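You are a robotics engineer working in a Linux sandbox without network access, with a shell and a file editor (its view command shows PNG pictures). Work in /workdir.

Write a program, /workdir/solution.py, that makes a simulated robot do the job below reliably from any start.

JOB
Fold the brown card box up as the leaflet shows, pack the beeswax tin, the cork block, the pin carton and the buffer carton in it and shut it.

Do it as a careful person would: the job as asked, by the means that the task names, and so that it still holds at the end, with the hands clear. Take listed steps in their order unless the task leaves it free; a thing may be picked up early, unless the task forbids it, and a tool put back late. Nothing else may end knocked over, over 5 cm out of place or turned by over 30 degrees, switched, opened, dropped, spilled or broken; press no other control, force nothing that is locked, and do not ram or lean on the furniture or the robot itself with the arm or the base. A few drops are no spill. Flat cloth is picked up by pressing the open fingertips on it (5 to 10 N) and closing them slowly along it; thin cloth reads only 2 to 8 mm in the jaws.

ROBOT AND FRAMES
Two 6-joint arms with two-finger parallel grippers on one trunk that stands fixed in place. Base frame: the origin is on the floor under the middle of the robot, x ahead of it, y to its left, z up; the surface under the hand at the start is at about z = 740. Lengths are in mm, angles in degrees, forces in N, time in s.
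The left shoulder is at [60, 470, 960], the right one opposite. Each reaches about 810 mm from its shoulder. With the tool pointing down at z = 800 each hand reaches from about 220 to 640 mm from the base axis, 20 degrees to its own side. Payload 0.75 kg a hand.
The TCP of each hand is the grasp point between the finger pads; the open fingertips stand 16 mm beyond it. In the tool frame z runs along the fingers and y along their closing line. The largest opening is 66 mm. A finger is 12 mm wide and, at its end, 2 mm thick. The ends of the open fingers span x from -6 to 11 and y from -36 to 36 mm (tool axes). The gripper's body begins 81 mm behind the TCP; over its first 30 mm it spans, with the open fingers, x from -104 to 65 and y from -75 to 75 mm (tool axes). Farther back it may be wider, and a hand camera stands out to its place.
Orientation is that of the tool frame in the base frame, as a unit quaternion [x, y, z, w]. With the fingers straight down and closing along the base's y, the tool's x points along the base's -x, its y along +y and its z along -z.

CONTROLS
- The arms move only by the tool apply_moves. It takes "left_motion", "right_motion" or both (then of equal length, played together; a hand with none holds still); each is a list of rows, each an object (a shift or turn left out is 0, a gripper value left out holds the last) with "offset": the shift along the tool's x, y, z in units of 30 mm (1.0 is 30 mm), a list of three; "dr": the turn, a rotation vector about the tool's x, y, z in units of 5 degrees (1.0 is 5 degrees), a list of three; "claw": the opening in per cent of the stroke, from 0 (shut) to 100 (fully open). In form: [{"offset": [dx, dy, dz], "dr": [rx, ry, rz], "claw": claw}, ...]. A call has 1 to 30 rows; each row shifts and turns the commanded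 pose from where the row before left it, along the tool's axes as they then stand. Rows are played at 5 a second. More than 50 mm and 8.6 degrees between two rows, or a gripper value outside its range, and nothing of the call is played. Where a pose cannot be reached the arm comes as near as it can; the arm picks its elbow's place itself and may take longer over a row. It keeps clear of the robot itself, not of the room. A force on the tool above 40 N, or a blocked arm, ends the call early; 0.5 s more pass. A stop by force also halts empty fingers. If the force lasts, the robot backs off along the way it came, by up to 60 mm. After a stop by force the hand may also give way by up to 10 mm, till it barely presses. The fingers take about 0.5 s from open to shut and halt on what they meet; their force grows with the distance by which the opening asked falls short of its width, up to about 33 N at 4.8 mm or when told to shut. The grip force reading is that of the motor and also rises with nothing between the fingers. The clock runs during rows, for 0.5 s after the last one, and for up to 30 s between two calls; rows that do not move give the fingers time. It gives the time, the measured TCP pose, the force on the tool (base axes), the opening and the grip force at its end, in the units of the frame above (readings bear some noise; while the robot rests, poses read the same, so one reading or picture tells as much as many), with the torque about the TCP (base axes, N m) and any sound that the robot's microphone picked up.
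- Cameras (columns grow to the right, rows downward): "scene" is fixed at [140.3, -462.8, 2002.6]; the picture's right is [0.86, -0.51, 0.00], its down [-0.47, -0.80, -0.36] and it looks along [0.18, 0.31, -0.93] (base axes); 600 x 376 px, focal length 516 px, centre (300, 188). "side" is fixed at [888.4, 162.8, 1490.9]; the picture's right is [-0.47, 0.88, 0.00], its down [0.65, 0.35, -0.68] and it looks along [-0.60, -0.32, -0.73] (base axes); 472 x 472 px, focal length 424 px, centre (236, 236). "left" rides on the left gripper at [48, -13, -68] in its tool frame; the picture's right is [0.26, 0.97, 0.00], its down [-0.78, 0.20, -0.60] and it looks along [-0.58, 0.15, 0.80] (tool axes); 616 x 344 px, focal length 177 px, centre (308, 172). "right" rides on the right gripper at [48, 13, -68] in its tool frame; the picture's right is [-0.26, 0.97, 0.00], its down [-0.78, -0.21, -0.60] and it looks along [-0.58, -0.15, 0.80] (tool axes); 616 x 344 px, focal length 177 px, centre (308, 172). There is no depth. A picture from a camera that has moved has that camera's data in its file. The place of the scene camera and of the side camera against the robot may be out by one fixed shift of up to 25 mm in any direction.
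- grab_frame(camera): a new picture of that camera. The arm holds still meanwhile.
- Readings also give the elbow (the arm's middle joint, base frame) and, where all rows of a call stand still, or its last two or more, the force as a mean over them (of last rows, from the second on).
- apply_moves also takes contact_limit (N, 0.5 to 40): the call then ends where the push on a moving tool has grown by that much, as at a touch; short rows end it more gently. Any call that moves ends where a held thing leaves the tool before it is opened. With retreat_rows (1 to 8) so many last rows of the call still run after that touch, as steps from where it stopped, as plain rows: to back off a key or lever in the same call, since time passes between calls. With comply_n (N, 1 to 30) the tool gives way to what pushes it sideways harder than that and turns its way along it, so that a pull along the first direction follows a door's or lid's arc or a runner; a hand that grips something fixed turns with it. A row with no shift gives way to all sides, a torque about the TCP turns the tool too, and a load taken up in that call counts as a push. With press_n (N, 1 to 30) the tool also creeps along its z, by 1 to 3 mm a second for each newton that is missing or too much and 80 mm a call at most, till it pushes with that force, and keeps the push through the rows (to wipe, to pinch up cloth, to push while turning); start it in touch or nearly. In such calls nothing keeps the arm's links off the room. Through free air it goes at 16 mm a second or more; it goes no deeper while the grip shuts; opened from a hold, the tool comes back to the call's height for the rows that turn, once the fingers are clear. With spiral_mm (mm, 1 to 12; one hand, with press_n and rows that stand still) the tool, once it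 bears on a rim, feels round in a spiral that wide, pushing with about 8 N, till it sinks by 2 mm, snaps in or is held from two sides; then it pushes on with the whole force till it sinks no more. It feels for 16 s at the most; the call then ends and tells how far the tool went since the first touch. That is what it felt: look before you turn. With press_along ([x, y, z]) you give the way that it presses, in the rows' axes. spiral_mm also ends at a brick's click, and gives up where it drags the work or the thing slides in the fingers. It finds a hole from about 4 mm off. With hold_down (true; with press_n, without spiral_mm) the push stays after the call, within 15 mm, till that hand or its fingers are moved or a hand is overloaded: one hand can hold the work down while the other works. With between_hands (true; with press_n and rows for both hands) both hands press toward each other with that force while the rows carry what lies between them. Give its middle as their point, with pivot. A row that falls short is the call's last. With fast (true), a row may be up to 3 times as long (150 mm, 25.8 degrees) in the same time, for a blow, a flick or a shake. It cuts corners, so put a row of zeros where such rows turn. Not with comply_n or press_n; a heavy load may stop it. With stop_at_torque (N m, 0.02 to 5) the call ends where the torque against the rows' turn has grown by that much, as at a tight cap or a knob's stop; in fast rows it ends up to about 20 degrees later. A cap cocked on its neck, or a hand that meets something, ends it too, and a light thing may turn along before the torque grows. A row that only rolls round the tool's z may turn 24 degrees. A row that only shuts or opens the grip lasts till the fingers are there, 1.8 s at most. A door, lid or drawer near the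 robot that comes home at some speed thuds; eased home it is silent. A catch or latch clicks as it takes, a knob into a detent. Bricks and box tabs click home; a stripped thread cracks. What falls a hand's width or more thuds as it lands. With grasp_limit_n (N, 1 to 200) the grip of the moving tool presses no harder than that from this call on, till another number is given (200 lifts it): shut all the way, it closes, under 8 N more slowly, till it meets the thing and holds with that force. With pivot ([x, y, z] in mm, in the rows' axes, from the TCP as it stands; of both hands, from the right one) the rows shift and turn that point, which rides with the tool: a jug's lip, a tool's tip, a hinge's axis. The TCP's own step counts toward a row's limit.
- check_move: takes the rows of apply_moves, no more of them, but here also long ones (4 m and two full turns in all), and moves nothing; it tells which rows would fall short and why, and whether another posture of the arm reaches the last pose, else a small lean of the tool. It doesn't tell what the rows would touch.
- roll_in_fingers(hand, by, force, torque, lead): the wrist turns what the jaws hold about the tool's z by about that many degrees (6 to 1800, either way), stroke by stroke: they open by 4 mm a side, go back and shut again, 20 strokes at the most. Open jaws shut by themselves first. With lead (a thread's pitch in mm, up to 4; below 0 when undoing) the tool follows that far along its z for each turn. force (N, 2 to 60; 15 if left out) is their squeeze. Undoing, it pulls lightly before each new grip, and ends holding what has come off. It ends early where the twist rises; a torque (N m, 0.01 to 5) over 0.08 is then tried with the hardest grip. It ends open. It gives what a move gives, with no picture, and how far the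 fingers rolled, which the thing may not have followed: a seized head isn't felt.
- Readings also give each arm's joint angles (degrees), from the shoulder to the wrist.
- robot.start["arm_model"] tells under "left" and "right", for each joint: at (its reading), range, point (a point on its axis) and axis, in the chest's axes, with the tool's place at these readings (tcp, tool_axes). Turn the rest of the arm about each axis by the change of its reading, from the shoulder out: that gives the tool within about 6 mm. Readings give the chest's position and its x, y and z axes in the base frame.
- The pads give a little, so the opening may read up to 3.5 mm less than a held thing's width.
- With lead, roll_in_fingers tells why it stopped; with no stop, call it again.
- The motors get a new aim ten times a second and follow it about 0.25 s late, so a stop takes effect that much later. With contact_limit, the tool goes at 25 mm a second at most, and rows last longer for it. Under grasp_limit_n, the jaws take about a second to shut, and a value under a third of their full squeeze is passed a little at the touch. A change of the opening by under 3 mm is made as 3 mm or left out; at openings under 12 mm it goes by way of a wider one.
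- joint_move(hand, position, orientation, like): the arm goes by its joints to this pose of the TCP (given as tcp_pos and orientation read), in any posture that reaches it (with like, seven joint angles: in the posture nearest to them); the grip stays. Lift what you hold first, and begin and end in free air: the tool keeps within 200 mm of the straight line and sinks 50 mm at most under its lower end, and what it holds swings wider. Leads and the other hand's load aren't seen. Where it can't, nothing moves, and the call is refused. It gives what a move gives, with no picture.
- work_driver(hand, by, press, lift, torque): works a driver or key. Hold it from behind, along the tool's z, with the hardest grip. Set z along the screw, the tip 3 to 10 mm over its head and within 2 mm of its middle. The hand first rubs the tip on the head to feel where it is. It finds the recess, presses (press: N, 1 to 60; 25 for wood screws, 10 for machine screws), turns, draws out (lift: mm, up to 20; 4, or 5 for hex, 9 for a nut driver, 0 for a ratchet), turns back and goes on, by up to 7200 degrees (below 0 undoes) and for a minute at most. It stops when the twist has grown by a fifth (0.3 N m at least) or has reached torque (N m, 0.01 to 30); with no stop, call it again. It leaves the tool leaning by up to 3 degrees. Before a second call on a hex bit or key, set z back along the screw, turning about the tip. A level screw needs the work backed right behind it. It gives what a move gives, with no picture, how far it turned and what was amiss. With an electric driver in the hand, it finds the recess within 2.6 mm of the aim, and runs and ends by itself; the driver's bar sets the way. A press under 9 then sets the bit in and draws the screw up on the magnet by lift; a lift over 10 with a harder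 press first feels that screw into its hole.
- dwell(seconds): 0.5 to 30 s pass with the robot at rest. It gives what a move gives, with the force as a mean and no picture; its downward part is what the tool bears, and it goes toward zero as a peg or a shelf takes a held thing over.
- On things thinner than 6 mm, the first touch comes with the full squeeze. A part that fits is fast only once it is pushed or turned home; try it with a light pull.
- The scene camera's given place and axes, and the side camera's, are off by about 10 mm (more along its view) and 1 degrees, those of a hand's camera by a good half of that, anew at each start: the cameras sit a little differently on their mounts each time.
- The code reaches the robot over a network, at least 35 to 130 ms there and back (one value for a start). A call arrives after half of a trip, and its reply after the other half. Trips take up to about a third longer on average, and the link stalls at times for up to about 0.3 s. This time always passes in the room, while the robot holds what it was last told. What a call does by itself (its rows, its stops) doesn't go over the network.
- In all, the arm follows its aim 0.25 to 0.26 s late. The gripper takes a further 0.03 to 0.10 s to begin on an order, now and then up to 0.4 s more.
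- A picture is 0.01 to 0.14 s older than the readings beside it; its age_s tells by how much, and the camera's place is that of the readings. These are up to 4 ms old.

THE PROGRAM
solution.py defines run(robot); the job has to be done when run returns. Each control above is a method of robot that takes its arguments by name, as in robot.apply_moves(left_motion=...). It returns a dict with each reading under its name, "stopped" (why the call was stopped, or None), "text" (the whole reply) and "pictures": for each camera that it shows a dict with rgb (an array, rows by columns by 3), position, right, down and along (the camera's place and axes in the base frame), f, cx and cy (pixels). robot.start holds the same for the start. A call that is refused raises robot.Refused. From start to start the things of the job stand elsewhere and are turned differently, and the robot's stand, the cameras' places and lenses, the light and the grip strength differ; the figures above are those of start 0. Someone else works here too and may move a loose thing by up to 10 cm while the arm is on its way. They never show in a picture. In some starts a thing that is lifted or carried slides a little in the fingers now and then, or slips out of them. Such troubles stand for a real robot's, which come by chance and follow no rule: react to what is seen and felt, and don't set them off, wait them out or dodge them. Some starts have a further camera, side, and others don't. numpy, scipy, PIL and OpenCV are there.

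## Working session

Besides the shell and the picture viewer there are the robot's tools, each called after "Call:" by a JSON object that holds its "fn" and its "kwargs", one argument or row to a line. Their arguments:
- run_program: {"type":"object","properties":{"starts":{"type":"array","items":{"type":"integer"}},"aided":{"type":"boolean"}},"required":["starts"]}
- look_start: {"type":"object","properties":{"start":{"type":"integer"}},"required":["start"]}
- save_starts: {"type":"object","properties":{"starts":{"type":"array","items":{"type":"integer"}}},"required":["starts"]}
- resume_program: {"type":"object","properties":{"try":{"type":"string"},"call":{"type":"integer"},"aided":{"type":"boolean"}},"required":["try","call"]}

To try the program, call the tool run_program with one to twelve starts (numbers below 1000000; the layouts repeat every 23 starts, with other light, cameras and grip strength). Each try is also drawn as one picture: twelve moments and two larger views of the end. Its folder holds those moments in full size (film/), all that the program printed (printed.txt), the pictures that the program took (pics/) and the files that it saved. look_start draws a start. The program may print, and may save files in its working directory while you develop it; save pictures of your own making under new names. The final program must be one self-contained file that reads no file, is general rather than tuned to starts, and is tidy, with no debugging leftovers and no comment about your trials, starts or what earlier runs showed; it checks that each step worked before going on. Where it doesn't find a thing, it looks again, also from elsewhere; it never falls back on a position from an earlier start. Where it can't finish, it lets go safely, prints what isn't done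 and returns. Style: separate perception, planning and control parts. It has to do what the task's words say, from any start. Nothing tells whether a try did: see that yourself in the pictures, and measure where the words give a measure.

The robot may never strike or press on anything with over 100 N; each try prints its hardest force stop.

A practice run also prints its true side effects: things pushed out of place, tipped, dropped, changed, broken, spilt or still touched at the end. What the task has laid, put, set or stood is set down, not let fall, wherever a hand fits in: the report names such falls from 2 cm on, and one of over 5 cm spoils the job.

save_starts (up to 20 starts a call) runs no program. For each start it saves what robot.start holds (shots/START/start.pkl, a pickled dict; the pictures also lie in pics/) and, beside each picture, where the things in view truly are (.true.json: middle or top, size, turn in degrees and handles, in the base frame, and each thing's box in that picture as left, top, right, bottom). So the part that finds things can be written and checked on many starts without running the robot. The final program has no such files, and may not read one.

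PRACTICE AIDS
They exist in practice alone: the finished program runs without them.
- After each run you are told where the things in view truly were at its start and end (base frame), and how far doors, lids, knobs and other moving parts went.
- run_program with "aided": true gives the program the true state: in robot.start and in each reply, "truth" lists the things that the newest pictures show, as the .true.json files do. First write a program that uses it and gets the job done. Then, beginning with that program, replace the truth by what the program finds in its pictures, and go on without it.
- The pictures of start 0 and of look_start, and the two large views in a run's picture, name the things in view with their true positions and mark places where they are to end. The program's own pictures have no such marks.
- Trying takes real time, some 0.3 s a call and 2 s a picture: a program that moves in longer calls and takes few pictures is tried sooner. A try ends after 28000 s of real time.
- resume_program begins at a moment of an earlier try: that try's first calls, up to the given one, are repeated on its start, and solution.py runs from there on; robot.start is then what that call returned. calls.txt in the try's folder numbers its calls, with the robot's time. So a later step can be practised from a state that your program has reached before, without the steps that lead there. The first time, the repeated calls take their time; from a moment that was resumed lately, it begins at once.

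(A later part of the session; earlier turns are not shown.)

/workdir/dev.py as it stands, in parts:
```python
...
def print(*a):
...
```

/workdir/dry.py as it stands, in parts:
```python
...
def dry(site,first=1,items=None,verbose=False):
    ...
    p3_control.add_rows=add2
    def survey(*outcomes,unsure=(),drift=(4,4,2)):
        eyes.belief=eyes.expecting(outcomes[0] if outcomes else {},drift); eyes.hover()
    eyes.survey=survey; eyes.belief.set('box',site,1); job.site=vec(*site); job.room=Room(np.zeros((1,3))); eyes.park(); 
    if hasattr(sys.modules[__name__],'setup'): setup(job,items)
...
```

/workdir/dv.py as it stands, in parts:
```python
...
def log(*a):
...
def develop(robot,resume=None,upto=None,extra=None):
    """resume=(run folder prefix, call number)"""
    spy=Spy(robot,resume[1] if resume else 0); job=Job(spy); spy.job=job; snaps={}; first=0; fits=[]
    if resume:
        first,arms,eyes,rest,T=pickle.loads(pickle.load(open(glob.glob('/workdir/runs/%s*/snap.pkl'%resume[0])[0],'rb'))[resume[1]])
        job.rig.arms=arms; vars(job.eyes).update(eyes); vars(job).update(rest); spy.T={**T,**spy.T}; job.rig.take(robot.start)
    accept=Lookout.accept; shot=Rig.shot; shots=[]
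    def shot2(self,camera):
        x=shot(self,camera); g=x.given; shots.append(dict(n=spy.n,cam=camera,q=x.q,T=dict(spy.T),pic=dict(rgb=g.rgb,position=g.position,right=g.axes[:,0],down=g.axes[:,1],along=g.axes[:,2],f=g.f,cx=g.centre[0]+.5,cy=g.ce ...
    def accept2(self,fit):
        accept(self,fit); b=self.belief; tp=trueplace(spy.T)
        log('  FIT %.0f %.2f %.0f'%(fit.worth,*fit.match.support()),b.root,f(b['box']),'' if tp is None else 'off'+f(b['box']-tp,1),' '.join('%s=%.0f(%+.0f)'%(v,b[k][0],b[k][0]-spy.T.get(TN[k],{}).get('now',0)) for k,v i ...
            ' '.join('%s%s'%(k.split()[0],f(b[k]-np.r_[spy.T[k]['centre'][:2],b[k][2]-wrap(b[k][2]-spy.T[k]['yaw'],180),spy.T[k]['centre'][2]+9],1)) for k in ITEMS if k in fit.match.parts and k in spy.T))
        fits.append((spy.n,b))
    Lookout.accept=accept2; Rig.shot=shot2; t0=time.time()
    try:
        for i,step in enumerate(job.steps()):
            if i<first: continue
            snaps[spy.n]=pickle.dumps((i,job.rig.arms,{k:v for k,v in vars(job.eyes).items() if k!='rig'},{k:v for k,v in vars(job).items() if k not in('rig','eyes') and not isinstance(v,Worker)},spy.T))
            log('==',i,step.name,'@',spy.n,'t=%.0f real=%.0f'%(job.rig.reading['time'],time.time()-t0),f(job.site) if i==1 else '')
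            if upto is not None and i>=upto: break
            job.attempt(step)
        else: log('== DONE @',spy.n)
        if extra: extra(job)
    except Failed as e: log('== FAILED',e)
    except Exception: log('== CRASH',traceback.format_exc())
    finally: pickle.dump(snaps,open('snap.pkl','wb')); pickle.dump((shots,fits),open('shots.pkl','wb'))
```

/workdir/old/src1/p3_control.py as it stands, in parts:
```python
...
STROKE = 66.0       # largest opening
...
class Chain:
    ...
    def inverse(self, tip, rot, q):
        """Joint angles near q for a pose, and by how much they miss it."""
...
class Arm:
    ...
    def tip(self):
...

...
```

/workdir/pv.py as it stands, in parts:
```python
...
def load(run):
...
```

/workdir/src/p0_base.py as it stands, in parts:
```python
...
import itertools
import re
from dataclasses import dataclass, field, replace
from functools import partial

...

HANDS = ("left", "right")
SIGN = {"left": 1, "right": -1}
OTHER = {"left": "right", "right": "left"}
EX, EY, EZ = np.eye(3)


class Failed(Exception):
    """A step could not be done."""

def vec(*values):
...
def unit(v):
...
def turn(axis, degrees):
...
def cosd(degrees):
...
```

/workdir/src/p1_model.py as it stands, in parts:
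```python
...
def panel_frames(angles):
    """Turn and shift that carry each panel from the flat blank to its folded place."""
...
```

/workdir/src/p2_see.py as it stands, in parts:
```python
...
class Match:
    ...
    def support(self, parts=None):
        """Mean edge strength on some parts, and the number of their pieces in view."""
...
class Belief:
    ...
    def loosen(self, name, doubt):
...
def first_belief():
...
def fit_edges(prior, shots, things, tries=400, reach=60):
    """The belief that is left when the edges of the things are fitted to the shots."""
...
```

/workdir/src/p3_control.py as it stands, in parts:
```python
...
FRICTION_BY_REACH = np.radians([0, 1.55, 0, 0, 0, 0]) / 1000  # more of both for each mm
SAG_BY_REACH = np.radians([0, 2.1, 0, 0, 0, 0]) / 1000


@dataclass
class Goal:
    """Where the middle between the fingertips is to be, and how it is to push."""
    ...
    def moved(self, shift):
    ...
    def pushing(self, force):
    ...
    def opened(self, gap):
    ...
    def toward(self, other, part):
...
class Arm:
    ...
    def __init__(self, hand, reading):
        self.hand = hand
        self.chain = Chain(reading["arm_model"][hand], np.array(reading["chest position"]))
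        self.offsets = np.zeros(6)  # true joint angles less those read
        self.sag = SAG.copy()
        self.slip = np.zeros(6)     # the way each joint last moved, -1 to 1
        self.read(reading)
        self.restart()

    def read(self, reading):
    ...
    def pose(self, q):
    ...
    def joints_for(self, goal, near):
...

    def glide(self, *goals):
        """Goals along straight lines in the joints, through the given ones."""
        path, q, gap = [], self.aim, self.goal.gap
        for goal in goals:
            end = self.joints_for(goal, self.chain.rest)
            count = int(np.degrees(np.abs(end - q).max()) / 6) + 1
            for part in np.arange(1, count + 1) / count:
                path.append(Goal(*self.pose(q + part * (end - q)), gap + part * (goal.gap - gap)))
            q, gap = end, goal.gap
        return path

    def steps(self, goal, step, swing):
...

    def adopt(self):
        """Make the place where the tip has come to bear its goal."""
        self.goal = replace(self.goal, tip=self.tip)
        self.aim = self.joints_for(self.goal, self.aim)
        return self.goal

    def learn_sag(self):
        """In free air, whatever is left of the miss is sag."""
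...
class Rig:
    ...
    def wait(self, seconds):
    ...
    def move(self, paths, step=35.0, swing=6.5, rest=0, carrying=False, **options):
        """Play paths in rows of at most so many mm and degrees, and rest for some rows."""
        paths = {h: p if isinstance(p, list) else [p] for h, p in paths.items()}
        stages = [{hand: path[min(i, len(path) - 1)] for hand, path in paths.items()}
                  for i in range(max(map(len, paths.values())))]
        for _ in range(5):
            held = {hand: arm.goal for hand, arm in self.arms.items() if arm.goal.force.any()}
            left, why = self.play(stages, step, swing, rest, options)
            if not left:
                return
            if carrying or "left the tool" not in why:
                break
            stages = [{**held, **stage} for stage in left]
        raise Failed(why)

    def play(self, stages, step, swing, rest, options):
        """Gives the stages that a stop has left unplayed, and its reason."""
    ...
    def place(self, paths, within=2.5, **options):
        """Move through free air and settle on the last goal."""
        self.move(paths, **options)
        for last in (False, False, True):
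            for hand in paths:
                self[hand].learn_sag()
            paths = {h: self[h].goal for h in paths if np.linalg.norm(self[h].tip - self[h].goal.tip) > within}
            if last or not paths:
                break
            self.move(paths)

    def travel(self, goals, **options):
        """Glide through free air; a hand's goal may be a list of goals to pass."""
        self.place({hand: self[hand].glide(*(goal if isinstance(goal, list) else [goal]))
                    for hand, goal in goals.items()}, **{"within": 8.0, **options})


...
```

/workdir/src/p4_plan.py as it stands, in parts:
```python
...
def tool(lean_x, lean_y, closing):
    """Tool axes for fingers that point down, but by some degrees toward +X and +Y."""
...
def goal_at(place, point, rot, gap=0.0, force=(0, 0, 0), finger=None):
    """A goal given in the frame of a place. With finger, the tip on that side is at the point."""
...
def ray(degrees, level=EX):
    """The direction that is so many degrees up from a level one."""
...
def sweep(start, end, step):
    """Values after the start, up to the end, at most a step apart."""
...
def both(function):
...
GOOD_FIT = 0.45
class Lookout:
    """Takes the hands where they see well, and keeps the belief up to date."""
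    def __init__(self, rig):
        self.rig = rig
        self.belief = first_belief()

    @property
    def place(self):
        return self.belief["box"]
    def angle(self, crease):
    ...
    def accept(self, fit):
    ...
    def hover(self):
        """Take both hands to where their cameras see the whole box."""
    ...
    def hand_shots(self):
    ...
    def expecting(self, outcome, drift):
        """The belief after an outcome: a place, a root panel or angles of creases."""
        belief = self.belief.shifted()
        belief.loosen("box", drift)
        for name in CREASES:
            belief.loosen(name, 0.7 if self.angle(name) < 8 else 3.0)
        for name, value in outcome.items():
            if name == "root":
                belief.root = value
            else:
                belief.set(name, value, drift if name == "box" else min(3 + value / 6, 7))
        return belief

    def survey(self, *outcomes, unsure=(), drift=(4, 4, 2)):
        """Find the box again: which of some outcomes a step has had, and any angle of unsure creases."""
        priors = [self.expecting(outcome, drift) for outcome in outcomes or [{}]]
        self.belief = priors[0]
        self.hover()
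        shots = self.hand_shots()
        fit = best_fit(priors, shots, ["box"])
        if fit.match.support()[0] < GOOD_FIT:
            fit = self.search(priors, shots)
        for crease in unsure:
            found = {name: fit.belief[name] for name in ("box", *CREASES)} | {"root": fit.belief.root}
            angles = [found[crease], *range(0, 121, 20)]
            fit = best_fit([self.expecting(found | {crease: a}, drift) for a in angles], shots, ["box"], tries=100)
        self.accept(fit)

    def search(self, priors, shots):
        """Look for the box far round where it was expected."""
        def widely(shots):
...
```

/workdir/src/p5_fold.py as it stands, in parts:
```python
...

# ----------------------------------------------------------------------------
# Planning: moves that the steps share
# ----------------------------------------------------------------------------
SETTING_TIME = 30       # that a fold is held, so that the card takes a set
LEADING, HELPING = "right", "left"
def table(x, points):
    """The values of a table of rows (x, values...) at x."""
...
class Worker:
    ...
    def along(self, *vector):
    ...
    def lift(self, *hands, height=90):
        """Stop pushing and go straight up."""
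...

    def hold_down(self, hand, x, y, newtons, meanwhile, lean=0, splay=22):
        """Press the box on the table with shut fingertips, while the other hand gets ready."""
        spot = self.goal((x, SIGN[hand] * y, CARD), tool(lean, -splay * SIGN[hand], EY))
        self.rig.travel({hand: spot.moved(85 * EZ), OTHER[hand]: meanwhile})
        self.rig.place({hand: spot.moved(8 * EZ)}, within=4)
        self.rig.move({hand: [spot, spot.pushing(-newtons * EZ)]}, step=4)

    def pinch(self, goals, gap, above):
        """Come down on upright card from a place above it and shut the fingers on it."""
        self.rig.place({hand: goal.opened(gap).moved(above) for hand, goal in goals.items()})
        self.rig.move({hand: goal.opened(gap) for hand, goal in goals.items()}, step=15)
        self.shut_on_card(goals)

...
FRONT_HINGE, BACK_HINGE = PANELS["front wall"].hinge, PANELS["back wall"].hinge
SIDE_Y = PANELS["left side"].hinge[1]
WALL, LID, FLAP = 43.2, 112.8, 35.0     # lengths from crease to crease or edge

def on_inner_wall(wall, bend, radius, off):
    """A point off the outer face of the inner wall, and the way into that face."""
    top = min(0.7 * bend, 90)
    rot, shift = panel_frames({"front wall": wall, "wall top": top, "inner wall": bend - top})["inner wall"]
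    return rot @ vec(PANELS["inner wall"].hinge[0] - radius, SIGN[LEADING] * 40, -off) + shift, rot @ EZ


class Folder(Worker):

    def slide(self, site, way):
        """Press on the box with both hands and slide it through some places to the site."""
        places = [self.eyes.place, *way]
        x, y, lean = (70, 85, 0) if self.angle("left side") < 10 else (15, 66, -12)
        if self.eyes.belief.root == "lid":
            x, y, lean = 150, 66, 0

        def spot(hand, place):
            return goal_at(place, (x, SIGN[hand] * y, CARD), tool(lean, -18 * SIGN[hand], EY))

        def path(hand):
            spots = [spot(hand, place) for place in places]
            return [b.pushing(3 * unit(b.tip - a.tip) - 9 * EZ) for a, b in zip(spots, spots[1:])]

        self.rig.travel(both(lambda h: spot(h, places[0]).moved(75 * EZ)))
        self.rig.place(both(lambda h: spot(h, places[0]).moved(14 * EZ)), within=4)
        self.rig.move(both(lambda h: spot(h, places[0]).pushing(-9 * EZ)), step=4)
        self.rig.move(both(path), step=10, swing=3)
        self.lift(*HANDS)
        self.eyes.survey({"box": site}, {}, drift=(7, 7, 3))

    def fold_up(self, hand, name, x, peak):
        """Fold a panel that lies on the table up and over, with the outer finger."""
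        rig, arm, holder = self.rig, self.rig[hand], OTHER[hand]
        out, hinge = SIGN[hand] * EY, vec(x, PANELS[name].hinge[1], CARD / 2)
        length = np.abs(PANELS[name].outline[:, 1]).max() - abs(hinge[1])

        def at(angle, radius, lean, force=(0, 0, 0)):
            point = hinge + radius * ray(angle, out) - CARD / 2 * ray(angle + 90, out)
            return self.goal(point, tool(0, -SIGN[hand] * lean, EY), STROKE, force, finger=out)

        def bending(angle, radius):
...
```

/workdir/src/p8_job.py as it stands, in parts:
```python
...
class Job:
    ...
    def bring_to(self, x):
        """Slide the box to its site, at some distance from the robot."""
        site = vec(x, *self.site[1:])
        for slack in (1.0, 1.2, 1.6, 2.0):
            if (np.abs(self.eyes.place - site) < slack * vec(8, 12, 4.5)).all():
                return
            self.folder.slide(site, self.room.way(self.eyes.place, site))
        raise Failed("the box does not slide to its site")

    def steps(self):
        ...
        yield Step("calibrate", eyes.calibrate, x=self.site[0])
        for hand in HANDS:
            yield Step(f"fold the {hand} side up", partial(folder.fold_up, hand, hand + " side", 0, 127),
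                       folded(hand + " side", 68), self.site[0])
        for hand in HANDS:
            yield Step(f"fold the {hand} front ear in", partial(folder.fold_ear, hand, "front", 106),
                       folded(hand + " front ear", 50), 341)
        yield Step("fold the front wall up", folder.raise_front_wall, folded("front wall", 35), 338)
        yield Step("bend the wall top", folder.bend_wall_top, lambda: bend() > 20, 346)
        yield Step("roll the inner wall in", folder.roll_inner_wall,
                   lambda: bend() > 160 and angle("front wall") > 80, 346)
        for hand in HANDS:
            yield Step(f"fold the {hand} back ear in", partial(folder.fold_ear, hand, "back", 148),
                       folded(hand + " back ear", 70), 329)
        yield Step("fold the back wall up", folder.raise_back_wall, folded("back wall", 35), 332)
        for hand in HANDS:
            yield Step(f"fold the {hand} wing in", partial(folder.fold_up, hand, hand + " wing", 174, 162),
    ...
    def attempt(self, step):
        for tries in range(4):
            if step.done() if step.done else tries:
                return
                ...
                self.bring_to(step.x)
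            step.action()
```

```bash
cd /workdir; for s in 0 4 11 13; do echo "### $s"; ./L 070_start$s 0 1 | cut -c1-230 | grep -v "first_loo\|calibrate:"; done
```

```text
### 0
== 0 find the blank @ 0 t=0 real=0 
#1 park:99 L(345.5,624.9,272.9) e(85.5,-55.1,12.9) P(-3,-2,-1) R(261.0,-678.0,260.2) e(1.0,2.0,0.2) P(-2,2,0)  | box=328,-99,7 beeswax=407,185,758/y-88 cork=324,183,758/y-80 pin=322,-381,758/y95 buffer=404,-366,758/y106 
#2 park:99 L(261.2,680.6,261.5) e(1.2,0.6,1.5) P(-3,-2,-2) R(260.8,-677.9,260.1) e(0.8,2.1,0.1) P(-3,2,-0)  |  
  FIT 39 0.69 89 base (359,-104,7) off(30.9,-5.2,0.1)  
  FIT 92 0.67 247 base (338,-98,7) off(9.7,1.4,-0.2)  
== 1 calibrate @ 9 t=22 real=14 (340,-55,0)
#10 slide:90 L(70.3,85.6,76.8) e(0.3,0.6,-1.2) P(2,-5,-2) R(71.0,-84.8,77.5) e(1.0,0.2,-0.5) P(3,2,-1)  |  
#11 slide:91 L(68.9,84.9,17.2) e(-1.1,-0.1,0.2) P(0,1,-1) R(69.6,-85.6,16.2) e(-0.4,-0.6,-0.8) P(0,0,-2)  |  
#12 slide:92 L(68.7,88.5,3.0) e(-1.3,3.5,0.0) P(2,-5,-18) R(66.2,-87.5,0.8) e(-3.8,-2.5,-2.2) P(1,2,-16)  |  
#13 slide:93 L(80.6,112.2,3.4) e(-6.4,-6.0,0.4) P(1,-3,-1) R(71.1,-64.0,3.5) e(4.4,-13.4,0.5) P(-1,-1,0)  | box=332,-72,3 stopped in row 7 (right hand): the force on the tool passed its limit at 40 N (the readings are from after t
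== FAILED stopped in row 7 (right hand): the force on the tool passed its limit at 40 N (the readings are from after the stop); the commanded pose is now the measured one
### 4
== 0 find the blank @ 0 t=0 real=0 
#1 park:99 L(369.4,642.7,281.2) e(109.4,-37.3,21.2) P(-4,-3,-1) R(259.6,-679.3,259.0) e(-0.4,0.7,-1.0) P(-3,2,-1)  | box=364,-168,2 beeswax=420,192,758/y-60 cork=348,151,758/y-52 pin=507,-416,758/y18 buffer=539,-493,758/y29 
#2 park:99 L(259.6,679.4,262.3) e(-0.4,-0.6,2.3) P(-3,-2,-1) R(259.5,-679.3,259.0) e(-0.5,0.7,-1.0) P(-2,2,-0)  |  
  FIT 36 0.69 82 base (364,-185,2) off(-0.2,-16.6,-0.1)  
  FIT 79 0.58 247 base (363,-175,2) off(-0.7,-6.9,0.3)  
== 1 calibrate @ 9 t=22 real=16 (340,-105,-2)
== FAILED the left hand cannot reach [430. -87. 818.]
### 11
== 0 find the blank @ 0 t=0 real=0 
#1 park:99 L(259.0,680.6,261.4) e(-1.0,0.6,1.4) P(-3,-2,-1) R(259.1,-679.6,260.3) e(-0.9,0.4,0.3) P(-1,3,-1)  | box=370,13,23 beeswax=566,365,758/y-45 cork=507,307,758/y-37 pin=487,-202,758/y35 buffer=540,-266,758/y46 
  FIT 47 0.71 102 base (382,8,23) off(11.7,-5.4,0.2)  
  FIT 97 0.62 268 base (374,9,24) off(4.0,-3.8,0.9)  
== 1 calibrate @ 7 t=18 real=13 (340,10,2)
#8 slide:90 L(70.8,86.5,77.1) e(0.8,1.5,-0.9) P(0,0,-2) R(68.8,-85.7,75.8) e(-1.2,-0.6,-2.2) P(8,1,-1)  |  
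#9 slide:91 L(69.3,84.1,17.3) e(-0.7,-0.9,0.3) P(0,0,-2) R(70.3,-84.9,15.6) e(0.3,0.1,-1.4) P(-2,0,-1)  |  
#10 slide:92 L(68.0,89.0,2.4) e(-2.0,4.0,-0.6) P(2,-8,-19) R(66.5,-86.9,1.3) e(-3.5,-1.9,-1.7) P(10,4,-16)  |  
#11 slide:93 L(65.2,69.1,2.3) e(-0.7,1.8,-0.7) P(0,-7,-10) R(-1.5,-94.1,2.4) e(-4.0,-3.6,-0.6) P(-7,0,-4)  | box=351,4,10 
#12 lift:33 L(67.6,67.3,88.9) e(1.7,-0.0,-1.1) P(-1,0,3) R(4.0,-91.6,91.4) e(1.5,-1.2,1.4) P(0,0,2)  |  
  FIT 95 0.64 259 base (351,3,10) off(0.2,-1.3,-0.2)  
#16 slide:90 L(69.9,84.4,77.5) e(-0.1,-0.6,-0.5) P(2,-3,-1) R(71.4,-85.3,77.7) e(1.4,-0.3,-0.3) P(5,2,-0)  |  
#17 slide:91 L(69.3,84.9,17.3) e(-0.7,-0.1,0.3) P(-1,1,-1) R(70.0,-85.2,16.1) e(-0.0,-0.2,-0.9) P(0,0,-1)  |  
#18 slide:92 L(67.5,88.6,2.1) e(-2.5,3.6,-0.9) P(4,-7,-18) R(66.5,-88.0,1.1) e(-3.5,-3.0,-1.9) P(4,3,-14)  |  
#19 slide:93 L(70.8,83.1,2.2) e(-0.4,-0.6,-0.8) P(2,-6,-10) R(46.9,-91.3,1.8) e(-1.0,-6.6,-1.2) P(-6,-1,-4)  | box=343,7,3 
#20 lift:33 L(71.1,83.0,88.9) e(-0.0,-0.7,-1.1) P(0,1,3) R(47.9,-85.6,91.2) e(-0.1,-0.9,1.2) P(0,-1,2)  |  
  FIT 104 0.65 261 base (344,6,3) off(0.6,-1.0,-0.2)  
  FIT 83 0.64 215 base (342,6,3) off(-1.2,-1.0,0.0)  
  FIT 96 0.59 288 base (341,6,3) off(-1.9,-1.0,-0.0)  
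  FIT 81 0.65 203 base (341,6,3) off(-2.2,-0.9,-0.0)  
### 13
== 0 find the blank @ 0 t=0 real=0 
#1 park:99 L(370.7,605.4,277.4) e(110.7,-74.6,17.4) P(-3,-2,-1) R(259.8,-679.7,261.3) e(-0.2,0.3,1.3) P(-1,2,-1)  | box=313,-140,30 beeswax=459,142,758/y-103 cork=378,161,758/y-95 pin=290,-377,758/y73 buffer=371,-395,758/y84 
#2 park:99 L(259.0,678.7,260.3) e(-1.0,-1.3,0.3) P(-1,-2,-1) R(259.5,-679.7,261.1) e(-0.5,0.3,1.1) P(-3,1,-0)  |  
  FIT 39 0.71 85 base (303,-143,30) off(-10.3,-3.1,-0.4)  
  FIT 86 0.63 240 base (311,-143,30) off(-2.3,-2.8,-0.1)  
== 1 calibrate @ 9 t=22 real=16 (340,-80,0)
#10 slide:90 L(70.5,83.2,79.7) e(0.5,-1.8,1.7) P(-1,-2,-2) R(69.0,-83.5,76.3) e(-1.0,1.5,-1.7) P(4,0,-1)  |  
#11 slide:91 L(69.9,86.5,14.6) e(-0.1,1.5,-2.4) P(0,0,-2) R(69.3,-83.8,17.0) e(-0.7,1.2,0.0) P(-1,1,-3)  |  
#12 slide:92 L(71.0,90.5,1.6) e(1.0,5.5,-1.4) P(0,-6,-16) R(67.6,-85.6,3.7) e(-2.4,-0.6,0.7) P(6,1,-20)  |  
#13 slide:93 L(153.4,80.5,1.5) e(-6.3,1.8,-1.5) P(5,-3,-12) R(78.8,-80.0,3.8) e(3.7,-11.3,0.8) P(7,6,-13)  | box=341,-101,11 pin=289,-378,758/y73 buffer=370,-395,758/y84 
#14 lift:33 L(159.3,80.0,90.5) e(-0.4,1.2,0.5) P(0,1,2) R(75.6,-71.2,90.5) e(0.6,-2.5,0.5) P(0,0,3)  | box=341,-100,11 
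  FIT 86 0.65 243 base (340,-97,10) off(-0.8,3.4,-0.8)  
#18 slide:90 L(69.7,84.7,77.5) e(-0.3,-0.3,-0.5) P(2,-3,0) R(70.9,-84.8,77.2) e(0.9,0.2,-0.8) P(4,1,-1)  |  
#19 slide:91 L(68.5,86.4,16.3) e(-1.5,1.4,-0.7) P(0,-1,-1) R(70.6,-85.6,18.0) e(0.6,-0.6,1.0) P(0,-1,-1)  |  
#20 slide:92 L(67.3,89.9,1.5) e(-2.7,4.9,-1.5) P(5,-12,-20) R(67.7,-87.4,3.3) e(-2.3,-2.4,0.3) P(4,3,-17)  |  
#21 slide:93 L(85.0,89.8,2.0) e(-1.7,2.1,-1.0) P(-2,8,-3) R(60.3,-86.2,3.6) e(3.8,-6.6,0.6) P(6,7,-15)  | box=345,-89,3 
#22 lift:33 L(86.6,87.5,88.9) e(-0.1,-0.1,-1.1) P(0,2,2) R(55.4,-81.3,90.0) e(-1.2,-1.6,-0.0) P(1,0,2)  |  
  FIT 105 0.66 260 base (344,-85,2) off(-1.2,4.1,-0.6)  
  FIT 79 0.64 203 base (344,-85,3) off(-1.5,3.9,-0.3)  
  FIT 87 0.56 287 base (342,-87,3) off(-3.5,2.3,0.3)  
  FIT 79 0.68 188 base (341,-87,3) off(-3.8,1.8,0.5)  
```

```bash
cd /workdir; mkdir -p old/c1; cp src/*.py old/c1/; python3 - <<'E'
import json,glob
for s in range(23):
    fs=glob.glob('shots/%d/pics/*.true.json'%s)+glob.glob('shots/%d/*.true.json'%s)
    T={}
    for f in fs:
        d=json.load(open(f)); d=d if isinstance(d,list) else d.get('things',d)
        for t in d: T[t['name']]=t
    print(s,' '.join('%s(%d,%d,%d)'%(k.split()[0][:4],*t['centre'][:2],t.get('yaw',0)) for k,t in T.items() if 'centre' in t and (k=='brown card box' or not k.startswith('brown'))))
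import pickle
m=pickle.load(open('shots/0/start.pkl','rb'))['arm_model']
print(m['left']['range'])
print([ (k,t.get('size')) for k,t in T.items() if not k.startswith('brown')])
E
```

```text
0 brow(328,-99,-83) bees(407,185,-88) cork(324,183,-80) pin(322,-381,95) buff(404,-366,106) spar(369,-373,100)
1 brow(257,-84,-115) bees(462,240,-47) cork(402,183,-39) pin(453,-425,-134) buff(388,-373,-123) spar(415,-395,-129) fini(427,207,-47)
2 brow(389,21,-96) bees(581,278,-77) cork(500,260,-69) pin(426,-344,138) buff(477,-278,149) spar(455,-306,143)
3 brow(317,-69,-106) bees(427,209,106) cork(507,232,114) pin(391,-324,23) buff(430,-397,34) spar(413,-366,28)
4 brow(364,-168,-88) bees(420,192,-60) cork(348,151,-52) pin(507,-416,18) buff(539,-493,29) fini(379,168,-60)
5 brow(261,-46,-99) bees(409,264,-3) cork(404,181,5) pin(439,-376,-120) buff(364,-340,-109) spar(396,-355,-115)
6 brow(269,-83,-101) bees(417,142,-144) cork(368,209,-136) pin(347,-349,-49) buff(290,-409,-38) fini(389,181,-144)
7 brow(319,-68,-92) bees(453,238,-112) cork(376,269,-104) pin(330,-309,-7) buff(327,-392,4) spar(329,-357,-2)
8 brow(290,7,-103) bees(427,248,-124) cork(358,295,-116) pin(461,-275,-110) buff(381,-253,-99) spar(415,-263,-105) fini(387,275,-124)
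9 brow(337,-117,-81) bees(430,264,15) cork(452,184,23) pin(533,-396,-109) buff(452,-377,-98) fini(443,218,15)
10 brow(280,-70,-64) bees(388,239,116) cork(462,276,124) pin(439,-334,-77) buff(360,-359,-66) spar(393,-348,-72) fini(431,260,116)
11 brow(370,13,-67) bees(566,365,-45) cork(507,307,-37) pin(487,-202,35) buff(540,-266,46) spar(518,-239,40)
12 brow(367,-39,-112) bees(404,274,63) cork(478,236,71) pin(390,-289,-49) buff(332,-349,-38) spar(357,-324,-44)
13 brow(313,-140,-60) bees(459,142,-103) cork(378,161,-95) pin(290,-377,73) buff(371,-395,84) spar(337,-388,78) fini(412,153,-103)
14 brow(322,-123,-82) bees(354,260,2) cork(356,177,10) pin(450,-346,-77) buff(371,-372,-66) spar(404,-361,-72) fini(355,212,2)
15 brow(314,-58,-70) bees(442,199,-84) cork(359,190,-76) pin(425,-366,-58) buff(359,-416,-47) spar(387,-395,-53) fini(394,194,-84)
16 brow(361,-98,-70) bees(403,248,16) cork(426,169,24) pin(374,-415,172) buff(378,-332,-177) spar(376,-367,177)
17 brow(394,-70,-71) bees(379,270,-130) cork(316,324,-122) pin(509,-264,-19) buff(489,-344,-8) spar(498,-310,-14)
18 brow(319,-54,-85) bees(325,183,134) cork(385,240,142) pin(312,-390,54) buff(384,-433,65) fini(360,216,134)
19 brow(401,5,-92) bees(466,332,50) cork(530,278,58) pin(435,-262,54) buff(507,-305,65)
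20 brow(342,4,-64) bees(394,274,144) cork(443,341,152) pin(351,-255,-44) buff(299,-320,-33) fini(422,313,144)
21 brow(281,-66,-70) bees(384,229,-87) cork(301,225,-79) pin(313,-396,-172) buff(295,-315,-161) spar(303,-349,-167) fini(336,227,-87)
22 brow(354,11,-119) bees(325,327,152) cork(364,400,160) pin(386,-266,-96) buff(303,-265,-85) spar(338,-265,-91)
[[-175.0, 175.0], [-104.0, 70.0], [0.0, 0.0], [2.0, 178.0], [-175.0, 175.0], [-105.0, 126.0], [-175.0, 175.0]]
[('beeswax tin', [51.0, 51.0, 18.0]), ('cork block', [56.0, 36.0, 18.0]), ('pin carton', [56.0, 36.0, 18.0]), ('buffer carton', [56.0, 36.0, 18.0]), ('spare goods board', [120.0, 180.0, 9.0])]
```

```bash
cd /workdir; python3 - <<'E'
import re
def sub(path, old, new, n=1):
    s=open(path).read(); assert s.count(old)>=1,(path,old); assert n==0 or s.count(old)==n,(path,old,s.count(old)); open(path,'w').write(s.replace(old,new))
P3,P4,P5,P8=['src/'+f for f in ('p3_control.py','p4_plan.py','p5_fold.py','p8_job.py')]
# control: trail and straight glides
sub(P3,'''        self.slip = np.zeros(6)     # the way each joint last moved, -1 to 1
''','''        self.slip = np.zeros(6)     # the way each joint last moved, -1 to 1
        self.trail = []             # goals passed since the fingers took hold of something
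''')
sub(P3,'''    def glide(self, *goals):
        """Goals along straight lines in the joints, through the given ones."""
        path, q, gap = [], self.aim, self.goal.gap
        for goal in goals:
            end = self.joints_for(goal, self.chain.rest)
            count = int(np.degrees(np.abs(end - q).max()) / 6) + 1
            for part in np.arange(1, count + 1) / count:
                path.append(Goal(*self.pose(q + part * (end - q)), gap + part * (goal.gap - gap)))
            q, gap = end, goal.gap
        return path
''','''    def glide(self, *goals, straight=False):
        """Goals through the given ones, with even turns of the joints or with the tip going straight."""
        path, q, last = [], self.aim, self.goal
        for goal in goals:
            end = self.joints_for(goal, self.chain.rest)
            count = int(np.degrees(np.abs(end - q).max()) / 6) + 1
            for part in np.arange(1, count + 1) / count:
                (tip, rot), direct = self.pose(q + part * (end - q)), last.toward(goal, part)
                path.append(Goal(direct.tip if straight else tip, rot, direct.gap))
            q, last = end, goal
        return path

    def strain(self, goal):
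        """How awkward a pose is: 0 if easy, and over 1 near the end of the arm's reach or of a joint."""
        q, miss = self.chain.inverse(goal.tip, goal.rot, self.chain.rest)
        margin = np.degrees(np.minimum(q - self.chain.limits[:, 0], self.chain.limits[:, 1] - q).min())
        stretch = np.linalg.norm(goal.tip - WRIST * goal.rot[:, 2] - self.chain.points[1])
        return miss + max(20 - margin, 0) / 12 + max(stretch - LONGEST_STRETCH + 40, 0) / 40
''')
sub(P3,'''SAG_BY_REACH = np.radians([0, 2.1, 0, 0, 0, 0]) / 1000
''','''SAG_BY_REACH = np.radians([0, 2.1, 0, 0, 0, 0]) / 1000
WRIST = 216.0               # behind the fingertips
LONGEST_STRETCH = 590.0     # from the shoulder to the wrist
''')
sub(P3,'''            left, why = self.play(stages, step, swing, rest, options)
            if not left:
''','''            left, why = self.play(stages, step, swing, rest, options)
            for hand in paths:
                if self[hand].trail:
                    self[hand].trail += [stage[hand] for stage in stages[:len(stages) - len(left)]]
            if not left:
''')
sub(P3,'''    def travel(self, goals, **options):
        """Glide through free air; a hand's goal may be a list of goals to pass."""
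        self.place({hand: self[hand].glide(*(goal if isinstance(goal, list) else [goal]))
''','''    def travel(self, goals, straight=False, **options):
        """Glide through free air; a hand's goal may be a list of goals to pass."""
        self.place({hand: self[hand].glide(*(goal if isinstance(goal, list) else [goal]), straight=straight)
''')
sub(P3,'''            if last or not paths:
                break
            self.move(paths)
''','''            if last or not paths:
                break
            self.move(paths, **options)
''')
sub(P3,'''    def adopt(self):
        """Make the place where the tip has come to bear its goal."""
        self.goal = replace(self.goal, tip=self.tip)
        self.aim = self.joints_for(self.goal, self.aim)
        return self.goal

''','')
# lookout
sub(P4,'''        self.belief = first_belief()

''','''        self.belief = first_belief()
        self.expect()

''')
sub(P4,'''    def survey(self, *outcomes, unsure=(), drift=(4, 4, 2)):
        """Find the box again: which of some outcomes a step has had, and any angle of unsure creases."""
        priors = [self.expecting(outcome, drift) for outcome in outcomes or [{}]]
''','''    def expect(self, *outcomes, unsure=(), drift=(4, 4, 2)):
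        """Note the outcomes that the next moves may have, and creases that may end at any angle."""
        self.outlook = list(outcomes) or [{}], unsure, vec(*drift)

    def glance(self):
        """Make sure, from where the hands are, that the box has stayed in its place."""
        fit = fit_edges(self.expecting({}, (1, 1, 0.5)), self.hand_shots(), ["box"], tries=100, reach=24)
        if fit.match.support()[0] < GOOD_FIT:
            self.expect()
            raise Failed("the box is not where it was")
        self.accept(fit)

    def survey(self, troubled=False):
        """Find the box again, and with it what has come of the last moves."""
        outcomes, unsure, drift = self.outlook
        if troubled:
            outcomes, drift = [outcome for outcome in outcomes if outcome] + [{}], 2 * drift
        priors = [self.expecting(outcome, drift) for outcome in outcomes]
''')
sub(P4,'''shots, ["box"], tries=100)
        self.accept(fit)

    def search''','''shots, ["box"], tries=100)
        self.accept(fit)
        self.expect()

    def search''')
sub(P4,'''        for name in CREASES:
            belief.loosen(name, 0.7 if self.angle(name) < 8 else 3.0)
''','''        for name in CREASES:
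            belief.loosen(name, drift[2] * (0.35 if self.angle(name) < 8 else 1.5))
''')
s=open(P5).read()
a=s.index('    def hold_down'); b=s.index('# ----------------------------------------------------------------------------\n# Planning: folding')
s=s[:a]+'''    def approach(self, goals):
        """Take hands to places above the box, and look at it once more from there."""
        self.rig.travel(goals)
        self.eyes.glance()

    def hold_down(self, hand, x, y, newtons, meanwhile, lean=0, splay=22):
        """Press the box on the table with shut fingertips, while the other hand gets ready."""
        def spot(z):
            return self.goal((x, SIGN[hand] * y, CARD + z), tool(lean, -splay * SIGN[hand], EY))
        self.approach({hand: spot(85), OTHER[hand]: meanwhile})
        self.rig.place({hand: spot(8)}, within=4)
        self.rig.move({hand: [spot(0), spot(0).pushing(-newtons * EZ)]}, step=4)

    def pinch(self, goals, gap, above):
        """Come down on upright card from a place above it and shut the fingers on it."""
        self.rig.place({hand: goal.opened(gap).moved(above) for hand, goal in goals.items()})
        self.rig.move({hand: goal.opened(gap) for hand, goal in goals.items()}, step=15)
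        self.take_hold(goals)

    def take_hold(self, paths, width=CARD):
        self.rig.move(paths, rest=3)
        if not all(max(width - 5, 0.8) < self.rig[hand].gap < width + 2.5 for hand in paths):
            raise Failed("the fingers have not got their hold")
        for hand in paths:
            self.rig[hand].trail = [self.rig[hand].goal]

    def let_go(self, hands, gap, away):
        for hand in hands:
            self.rig[hand].trail = []
        goals = {hand: self.rig[hand].goal.pushing(0).opened(gap) for hand in hands}
        self.rig.move({hand: [goal, goal, goal, goal.moved(away)] for hand, goal in goals.items()})

    def get_clear(self):
        """After trouble: take what is held back the way it came, let go, and draw the hands out."""
        rig = self.rig
        trails = {hand: [goal.pushing(0) for goal in reversed(rig[hand].trail)] for hand in HANDS if rig[hand].trail}
        with suppress(Failed):
            if trails:
                rig.move(trails, swing=4)
        for hand in sorted(HANDS, key=lambda h: -rig[h].tip[2]):
            arm = rig[hand]
            gap = min(arm.gap + 14, STROKE) if arm.gap > 0.8 else 0
            with suppress(Failed):
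                self.let_go([hand], gap, -np.clip(TABLE + 140 - arm.tip[2], 0, 55) * arm.rot[:, 2])
            with suppress(Failed):
                self.lift(hand, height=150)


'''+s[b:]
open(P5,'w').write(s)
sub('src/p0_base.py','import re\n','import re\nfrom contextlib import suppress\n')
s=open(P5).read()
a=s.index('def on_inner_wall')
s=s[:a]+'''def on_inner_wall(wall, bend, radius, off):
    """A point off the outer face of the inner wall, and the way into that face."""
    rot, shift = panel_frames({"front wall": wall, "wall top": bend / 2, "inner wall": bend / 2})["inner wall"]
    return rot @ vec(PANELS["inner wall"].hinge[0] - radius, SIGN[LEADING] * 40, -off) + shift, rot @ EZ


class Folder(Worker):

    def slide(self, way, newtons):
        """Press on the box with both hands and slide it through some places."""
        self.eyes.expect({"box": way[-1]}, {}, drift=(7, 7, 3))
        x, y, lean = 15, 66, -12
        if self.eyes.belief.root == "lid":
            x, lean = 150, 0
        elif self.angle("left side") < 10:
            x, y, lean = np.clip(355 - self.eyes.place[0], -20, 80), 88, 0

        def spot(hand, place):
            return goal_at(place, (x, SIGN[hand] * y, CARD), tool(lean, -18 * SIGN[hand], EY))

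        def path(hand):
            spots = [spot(hand, place) for place in (self.eyes.place, *way)]
            return [b.pushing(3 * unit(b.tip - a.tip) - newtons * EZ) for a, b in zip(spots, spots[1:])]

        self.approach(both(lambda h: spot(h, self.eyes.place).moved(75 * EZ)))
        self.rig.place(both(lambda h: spot(h, self.eyes.place).moved(14 * EZ)), within=4)
        self.rig.move(both(lambda h: spot(h, self.eyes.place).pushing(-newtons * EZ)), step=4)
        self.rig.move(both(path), step=10, swing=3)
        self.lift(*HANDS)

    def fold_up(self, hand, name, x, peak):
        """Fold a panel that lies on the table up and over, with the outer finger."""
        self.eyes.expect({name: 0.58 * peak + 4}, unsure=[name])
        rig, arm, holder = self.rig, self.rig[hand], OTHER[hand]
        out, hinge = SIGN[hand] * EY, vec(x, PANELS[name].hinge[1], CARD / 2)
        length = np.abs(PANELS[name].outline[:, 1]).max() - abs(hinge[1])

        def at(angle, radius, lean, force=(0, 0, 0)):
            point = hinge + radius * ray(angle, out) - CARD / 2 * ray(angle + 90, out)
            return self.goal(point, tool(0, -SIGN[hand] * lean, EY), STROKE, force, finger=out)

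        def bending(angle, radius):
            return table(angle, [(0, 0), (10, 110), (45, 150), (160, 170)]) / radius * ray(angle + 90, out)

        def scoop():
            """Press against the cut edge and raise it by friction. Tells whether it came along."""
            def on_edge(down, inward):
                return at(0, length, 10, -down * EZ - inward * out)

            holding, beside = rig[holder].goal, at(0, length + 8, 10)
            rig.place({hand: beside.moved(7 * EZ)})
            rig.move({hand: [beside.pushing(-2.5 * EZ), on_edge(2.5, 9), on_edge(5, 3)]}, step=2)
            rig.move({hand: on_edge(4, 13), holder: holding.pushing(holding.force + self.along(5 * out))})
            pivot, miss = arm.tip - self.along(length * out), (arm.tip - arm.goal.tip) * [1, 1, 0]
            asked = reached = 0
            for target in (24, 42, 42):
                if reached < 35:
                    angles = sweep(asked, min(asked + target - reached, 56), 4)
                    rig.move({hand: [at(a, length, 10, bending(a, length) - 13 * ray(0.8 * a, out)).moved(miss)
                                     for a in angles]}, step=3)
                    level, rise = (arm.tip - pivot) @ self.along(out), (arm.tip - pivot)[2]
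                    asked, reached = angles[-1], np.degrees(np.arctan2(rise, level))
                    held = np.hypot(level, rise) > length - 7
                    reached = reached if held else 90
            rig.move({hand: [at(asked, length + 10, 10), at(25, length + 22, 20)], holder: holding}, step=10)
            return held and reached > 28

        self.hold_down(holder, x, 45, 21, at(0, length + 8, 10).moved(70 * EZ), splay=27)
        if self.angle(name) > 14 or any(scoop() for _ in range(3)):
            radius = length - 9
            rig.move({hand: [at(25, length + 14, 30), at(6, length + 8, 30), at(8, radius, 30)]}, step=6)
            rig.move({hand: [at(a, radius, 30, min(a / 50, 1) * bending(a, radius)) for a in sweep(8, peak, 10)]}, step=6)
            rig.wait(SETTING_TIME)
            rig.move({hand: [at(a, radius, 30) for a in sweep(peak, 55, 20)]}, step=12)
        self.lift(hand, holder)

    def fold_ear(self, hand, end, peak):
        """Pinch an ear from above and turn it in about its crease."""
        s, name, rest = SIGN[hand], f"{hand} {end} ear", 0.58 * peak + 2
        self.eyes.expect({name: rest}, unsure=[name])
        way, radius, height, lean, hold_x = (-1, 30, 22.5, -10, 20) if end == "front" else (1, 37, 27.5, 15, -10)
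        root, start = vec(way * 58.3, s * SIDE_Y, CARD / 2), self.angle(name)

        def at(angle, side):
            rot = turn(EX, s * (side - 90)) @ turn(EZ, -s * way * angle)
            return self.goal(root + rot @ vec(way * radius, 0, height), rot @ tool(lean, 0, EY))

        side = self.angle(hand + " side")
        upright = max(side, 86)
        self.hold_down(OTHER[hand], hold_x, 48, 16, at(start, side).opened(40).moved(65 * EZ))
        self.pinch({hand: at(start, side)}, 40, 30 * EZ)
        self.rig.move({hand: [at(a, upright) for a in sweep(start, peak, 12)]})
        self.rig.wait(SETTING_TIME)
        self.rig.move({hand: [at(a, upright) for a in sweep(peak, rest + 7, 12)]})
        self.let_go([hand], 26, 60 * EZ)
        self.lift(OTHER[hand])

    def tip_up(self, way, lean, splay, forth, back):
        """Hold both sides and stand the tray on its front or back, so that the wall there is folded up.

        The courses forth and back give, by the tray's slope, the x of its hinge on the table.
        """
        hinge = BACK_HINGE if way > 0 else FRONT_HINGE
        start = self.goal(hinge, np.eye(3)).tip[0]
        forth = [(8, start), *forth]

        def at(hand, slope, course, press=0):
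            tilt = turn(EX, -SIGN[hand] * splay)
            grip = vec(18 * way, SIGN[hand] * SIDE_Y, CARD / 2) + 21 * tilt @ EZ
            rot = turn(EY, way * slope)
            goal = self.goal(hinge + rot @ (grip - hinge), rot @ tilt @ tool(way * lean, 0, EY),
                             force=-press * np.clip((slope - 35) / 35, 0, 1) * EZ)
            return goal.moved((table(slope, course) - start) * EX)

        self.approach(both(lambda h: at(h, 0, forth).opened(36).moved(85 * EZ)))
        self.pinch(both(lambda h: at(h, 0, forth)), 36, 35 * EZ)
        self.rig.move(both(lambda h: [at(h, a, forth, 8) for a in sweep(0, 91, 5)]), step=12, swing=4)
        self.rig.wait(SETTING_TIME)
        self.rig.move(both(lambda h: [at(h, a, back) for a in sweep(91, back[0][0], 5)]), swing=4)
        self.let_go(HANDS, 30, 70 * EZ)

    def raise_front_wall(self):
        back = [(3, 284), (12, 284), (75, 425)]
        raised = {"box": vec(back[0][1] - FRONT_HINGE[0], *self.eyes.place[1:]), "front wall": 46,
                  "left front ear": 75, "right front ear": 75}
        self.eyes.expect(raised, unsure=["front wall"], drift=(7, 7, 3))
        self.tip_up(-1, 32, 13, [(40, 400), (80, 425)], back)

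    def raise_back_wall(self):
        """Leaves the box lying on its lid."""
        back = [(46, 305), (65, 262), (78, 234), (90, 222)]
        raised = {"box": vec(back[0][1] - BACK_HINGE[0], *self.eyes.place[1:]), "back wall": 45}
        self.eyes.expect(raised | {"root": "lid"}, raised, unsure=["back wall"], drift=(7, 7, 3))
        self.tip_up(1, 47, 3, [(20, 380), *back], back)

    def across_wall(self, point, lean, gap, force=(0, 0, 0), finger=None):
        s = SIGN[LEADING]
        return self.goal(point, turn(EY, -lean) @ tool(0, -10 * s, s * EX), gap, force, finger=finger)

    def bend_wall_top(self):
        """Push the front wall upright, pinch the inner wall and bend it inward."""
        self.eyes.expect({"front wall": 46, "wall top": 30, "inner wall": 30}, {}, unsure=["front wall"])
        wall, bend = self.angle("front wall"), self.angle("wall top") + self.angle("inner wall")

        def holding(wall, bend, gap=0):
            return self.across_wall(on_inner_wall(wall, bend, 17, -CARD / 2)[0], 90 - wall - bend, gap)

        def behind_edge():
            return self.across_wall(on_inner_wall(wall, bend, 39.4, 0)[0] - vec(10, 0, 14), -12, STROKE, finger=-EX)

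        self.hold_down(HELPING, 35, 62, 20, behind_edge().moved(vec(15, 0, 70)), lean=-10)
        self.rig.place({LEADING: [behind_edge().moved(vec(6, 0, 35)), behind_edge()]})
        self.rig.move({LEADING: holding(80, bend, STROKE)}, step=8, swing=4)
        self.take_hold({LEADING: [holding(80, bend, gap) for gap in (50, 35, 20, 0)]})
        self.rig.move({LEADING: [holding(table(a, [(bend, 80), (105, 36)]), a) for a in sweep(bend, 105, 10)]}, swing=4)
        self.rig.wait(SETTING_TIME)
        self.rig.move({LEADING: [holding(40, 85), holding(46, 64)]}, swing=4)
        self.let_go([LEADING], 30, 50 * self.along(ray(70)))
        self.lift(LEADING, HELPING, height=110)

    def roll_inner_wall(self):
        """Roll the inner wall over the ears with the inner finger and squeeze it till its tabs click."""
        latched = {"front wall": 89, "wall top": 80, "inner wall": 99, "left side": 89, "right side": 89,
                   "left front ear": 90, "right front ear": 90}
        self.eyes.expect(latched, {"front wall": 62, "wall top": 58, "inner wall": 50}, {})
        rig, clicks = self.rig, self.rig.clicks
        wall, bend = self.angle("front wall"), self.angle("wall top") + self.angle("inner wall")

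        def rolling(wall, bend, off=1, push=1):
            lean, clear, newtons = table(bend, [(60, 18, 18, 1.5), (90, 15, 18, 4), (105, 15, 10, 6), (120, 12, 5, 7)])
            point, inward = on_inner_wall(wall, bend, 30, off)
            gap = (point[0] - (FRONT_HINGE[0] - WALL * cosd(wall) - clear)) / cosd(lean)
            return self.across_wall(point, lean, np.clip(gap, 0, STROKE), push * newtons * inward, EX)

        def tucking(x, z, lean=0, down=0):
            gap = (x + 63) / cosd(lean) if x > -56 else 0
            return self.across_wall((x, SIGN[LEADING] * 40, z), lean, gap, (4, 0, -down), EX)

        self.hold_down(HELPING, 22, 52, 20, rolling(wall, bend, 14, 0).moved(50 * EZ), lean=-10)
        rig.place({LEADING: rolling(wall, bend, 14, 0)}, within=4)
        course = [(bend, wall), (bend + 8, 68), (max(bend + 10, 100), 80), (max(bend + 12, 122), 86)]
        path = [rolling(wall, bend, 2)] + [rolling(table(a, course), a, 0) for a in sweep(bend, course[-1][0], 8)]
        rig.move({LEADING: path}, step=5)
        rig.move({LEADING: [tucking(-28, 27, 6, 6), tucking(-29, 19, 0, 4), tucking(-33, 15, 0, 2)]}, step=4, swing=3)
        rig.move({LEADING: [tucking(-40, 15), tucking(-46, 17), tucking(-52, 20), tucking(-58, 21)]}, step=4, rest=2)
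        for lean in (-10, 10, -15, 12):
            if rig.clicks < clicks + 2:
                rig.move({LEADING: tucking(-58, 21, lean)}, swing=3, rest=2)
        rig.move({LEADING: tucking(-58, 20)}, swing=3)
        self.let_go([LEADING], 30, 80 * EZ)
        self.lift(HELPING)

    def set_on_base(self):
        """Press the tray down on its base, so that the lid rises off the table."""
        self.eyes.expect({"root": "base"}, {}, drift=(8, 8, 4))
        hand = "left" if self.eyes.place[1] > 0 else "right"
        s, start = SIGN[hand], self.angle("back wall")

        def at(slope, off, push=0):
            point = BACK_HINGE + s * 30 * EY + 62 * ray(180 - slope) + off * ray(90 - slope)
            return self.goal(point, tool(-18 - slope / 3, -15 * s, EY), force=-push * EZ)

        self.approach({hand: at(start, 20).moved(90 * ray(55))})
        self.rig.move({hand: at(start, 12)})
        self.rig.move({hand: [at(a, 1.5) for a in sweep(start, 0, 5)] + [at(0, 1.5, 4)]}, step=5)
        self.lift(hand)

    def fold_flap(self):
        """Raise the lid till its flap can be pinched, and turn the flap in."""
        self.eyes.expect({"flap": 62}, unsure=["flap"])
        rig, s, start = self.rig, SIGN[LEADING], self.angle("back wall")
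        hinge, peak = BACK_HINGE + s * 50 * EY, 106

        def along_flap(slope):
            return turn(EY, 90 - slope) @ tool(0, -15 * s, s * EX)

        def behind(slope, radius, off, gap=STROKE):
            point = hinge + radius * ray(slope) + off * ray(slope - 90)
            return self.goal(point, along_flap(table(slope, [(start, 90), (72, 73)])), gap, finger=EX)

        def holding(slope, flap):
            point = hinge + (WALL + LID) * ray(slope) + 8 * ray(slope + flap)
            return self.goal(point, along_flap(slope + flap))

        def edge(x, z):
            return behind(start, WALL + LID + FLAP, 0).moved(vec(x, 0, z))

        self.hold_down(HELPING, -5, 55, 15, edge(0, 45), lean=-18)
        rig.place({LEADING: [edge(14, 20), edge(14, -26)]}, within=6)
        rig.move({LEADING: [behind(a, 164, 2) for a in sweep(start, 72, 6)]}, step=12)
        self.take_hold({LEADING: [behind(72, 164, 2, gap) for gap in (50, 35, 20, 4)] + [behind(72, 164, 0, 0)]})
        rig.move({LEADING: [holding(table(a, [(0, 72), (70, start)]), a) for a in sweep(0, peak, 8)]}, swing=4)
        rig.wait(SETTING_TIME)
        rig.move({LEADING: [holding(start, a) for a in sweep(peak, 65, 10)]})
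        self.let_go([LEADING], 30, 60 * self.along(ray(start + 65)))
        self.lift(HELPING)
'''
s=s.replace('self.shut_on_card','self.take_hold')
open(P5,'w').write(s)
sub(P8,'''        for slack in (1.0, 1.2, 1.6, 2.0):
            if (np.abs(self.eyes.place - site) < slack * vec(8, 12, 4.5)).all():
                return
            self.folder.slide(site, self.room.way(self.eyes.place, site))
        raise Failed("the box does not slide to its site")
''','''        for slack, newtons in ((1.0, 5), (1.1, 5), (1.3, 7), (1.6, 9), (2.0, 0)):
            if (np.abs(self.eyes.place - site) < slack * vec(8, 12, 4.5)).all():
                return
            if newtons:
                self.perform(partial(self.folder.slide, self.room.way(self.eyes.place, site), newtons))
        raise Failed("the box does not slide to its site")

    def perform(self, action):
        """Do something to the box, get clear of it if that goes wrong, and see what has come of it."""
        try:
            action()
        except Failed as trouble:
            print("Interrupted:", trouble)
            self.folder.get_clear()
            self.eyes.survey(troubled=True)
        else:
            self.eyes.survey()
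''')
sub(P8,'''            step.action()
''','''            self.perform(step.action) if step.done else step.action()
''')
sub(P8,"lambda: bend() > 20, 346","lambda: bend() > 35, 346")
# dev harness
sub('dv.py',"    Lookout.accept=accept2;","    import p8_job; p8_job.print=lambda *a:log('  PRINT',*[str(x)[:150] for x in a])\n    Lookout.accept=accept2;")
sub('dv.py',"log('  FIT %.0f","log('  '+{'glance':'gl','survey':'FIT'}.get(sys._getframe(1).f_code.co_name,'fit')+' %.0f")
sub('dry.py','''    def survey(*outcomes,unsure=(),drift=(4,4,2)):
        eyes.belief=eyes.expecting(outcomes[0] if outcomes else {},drift); eyes.hover()
''','''    def survey(troubled=False):
        if troubled: raise Failed('troubled')
        eyes.belief=eyes.expecting(eyes.outlook[0][0],eyes.outlook[2]); eyes.expect(); eyes.hover()
    eyes.glance=lambda:None
''')
sub('dry.py','                step.action()\n','                step.action(); survey()\n')
E
cat > S <<'E'
#!/bin/bash
# summary of all starts of a run
for d in /workdir/runs/$1*; do echo "##### $(basename $d)"; grep -h "${2:-^==\|FIT\|REFUSED\|PRINT\|reach}" $d/log.txt | cut -c1-${3:-220}; done
E
time python3 dry.py 585 "[(340,-108,-3),(340,15,3)]" 0
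```

```text
(340, -108, -3)
   3 fold the right side up jump=14@162
   5 fold the right front ear in plat=11@183
   6 fold the front wall up jump=16@208
   7 bend the wall top plat=13@243 hands=1@248
   8 roll the inner wall in plat=1@274 hands=12@279
   11 fold the back wall up plat=9@55<52 liml1=4@208
   15 fold the flap jump=18@325
(340, 15, 3)
   2 fold the left side up jump=16@162
   4 fold the left front ear in plat=12@183
   7 bend the wall top hands=1@248
   8 roll the inner wall in plat=6@274 hands=12@279
   11 fold the back wall up plat=10@55<52
real	0m38.373s
user	0m38.456s
sys	0m0.048s
```

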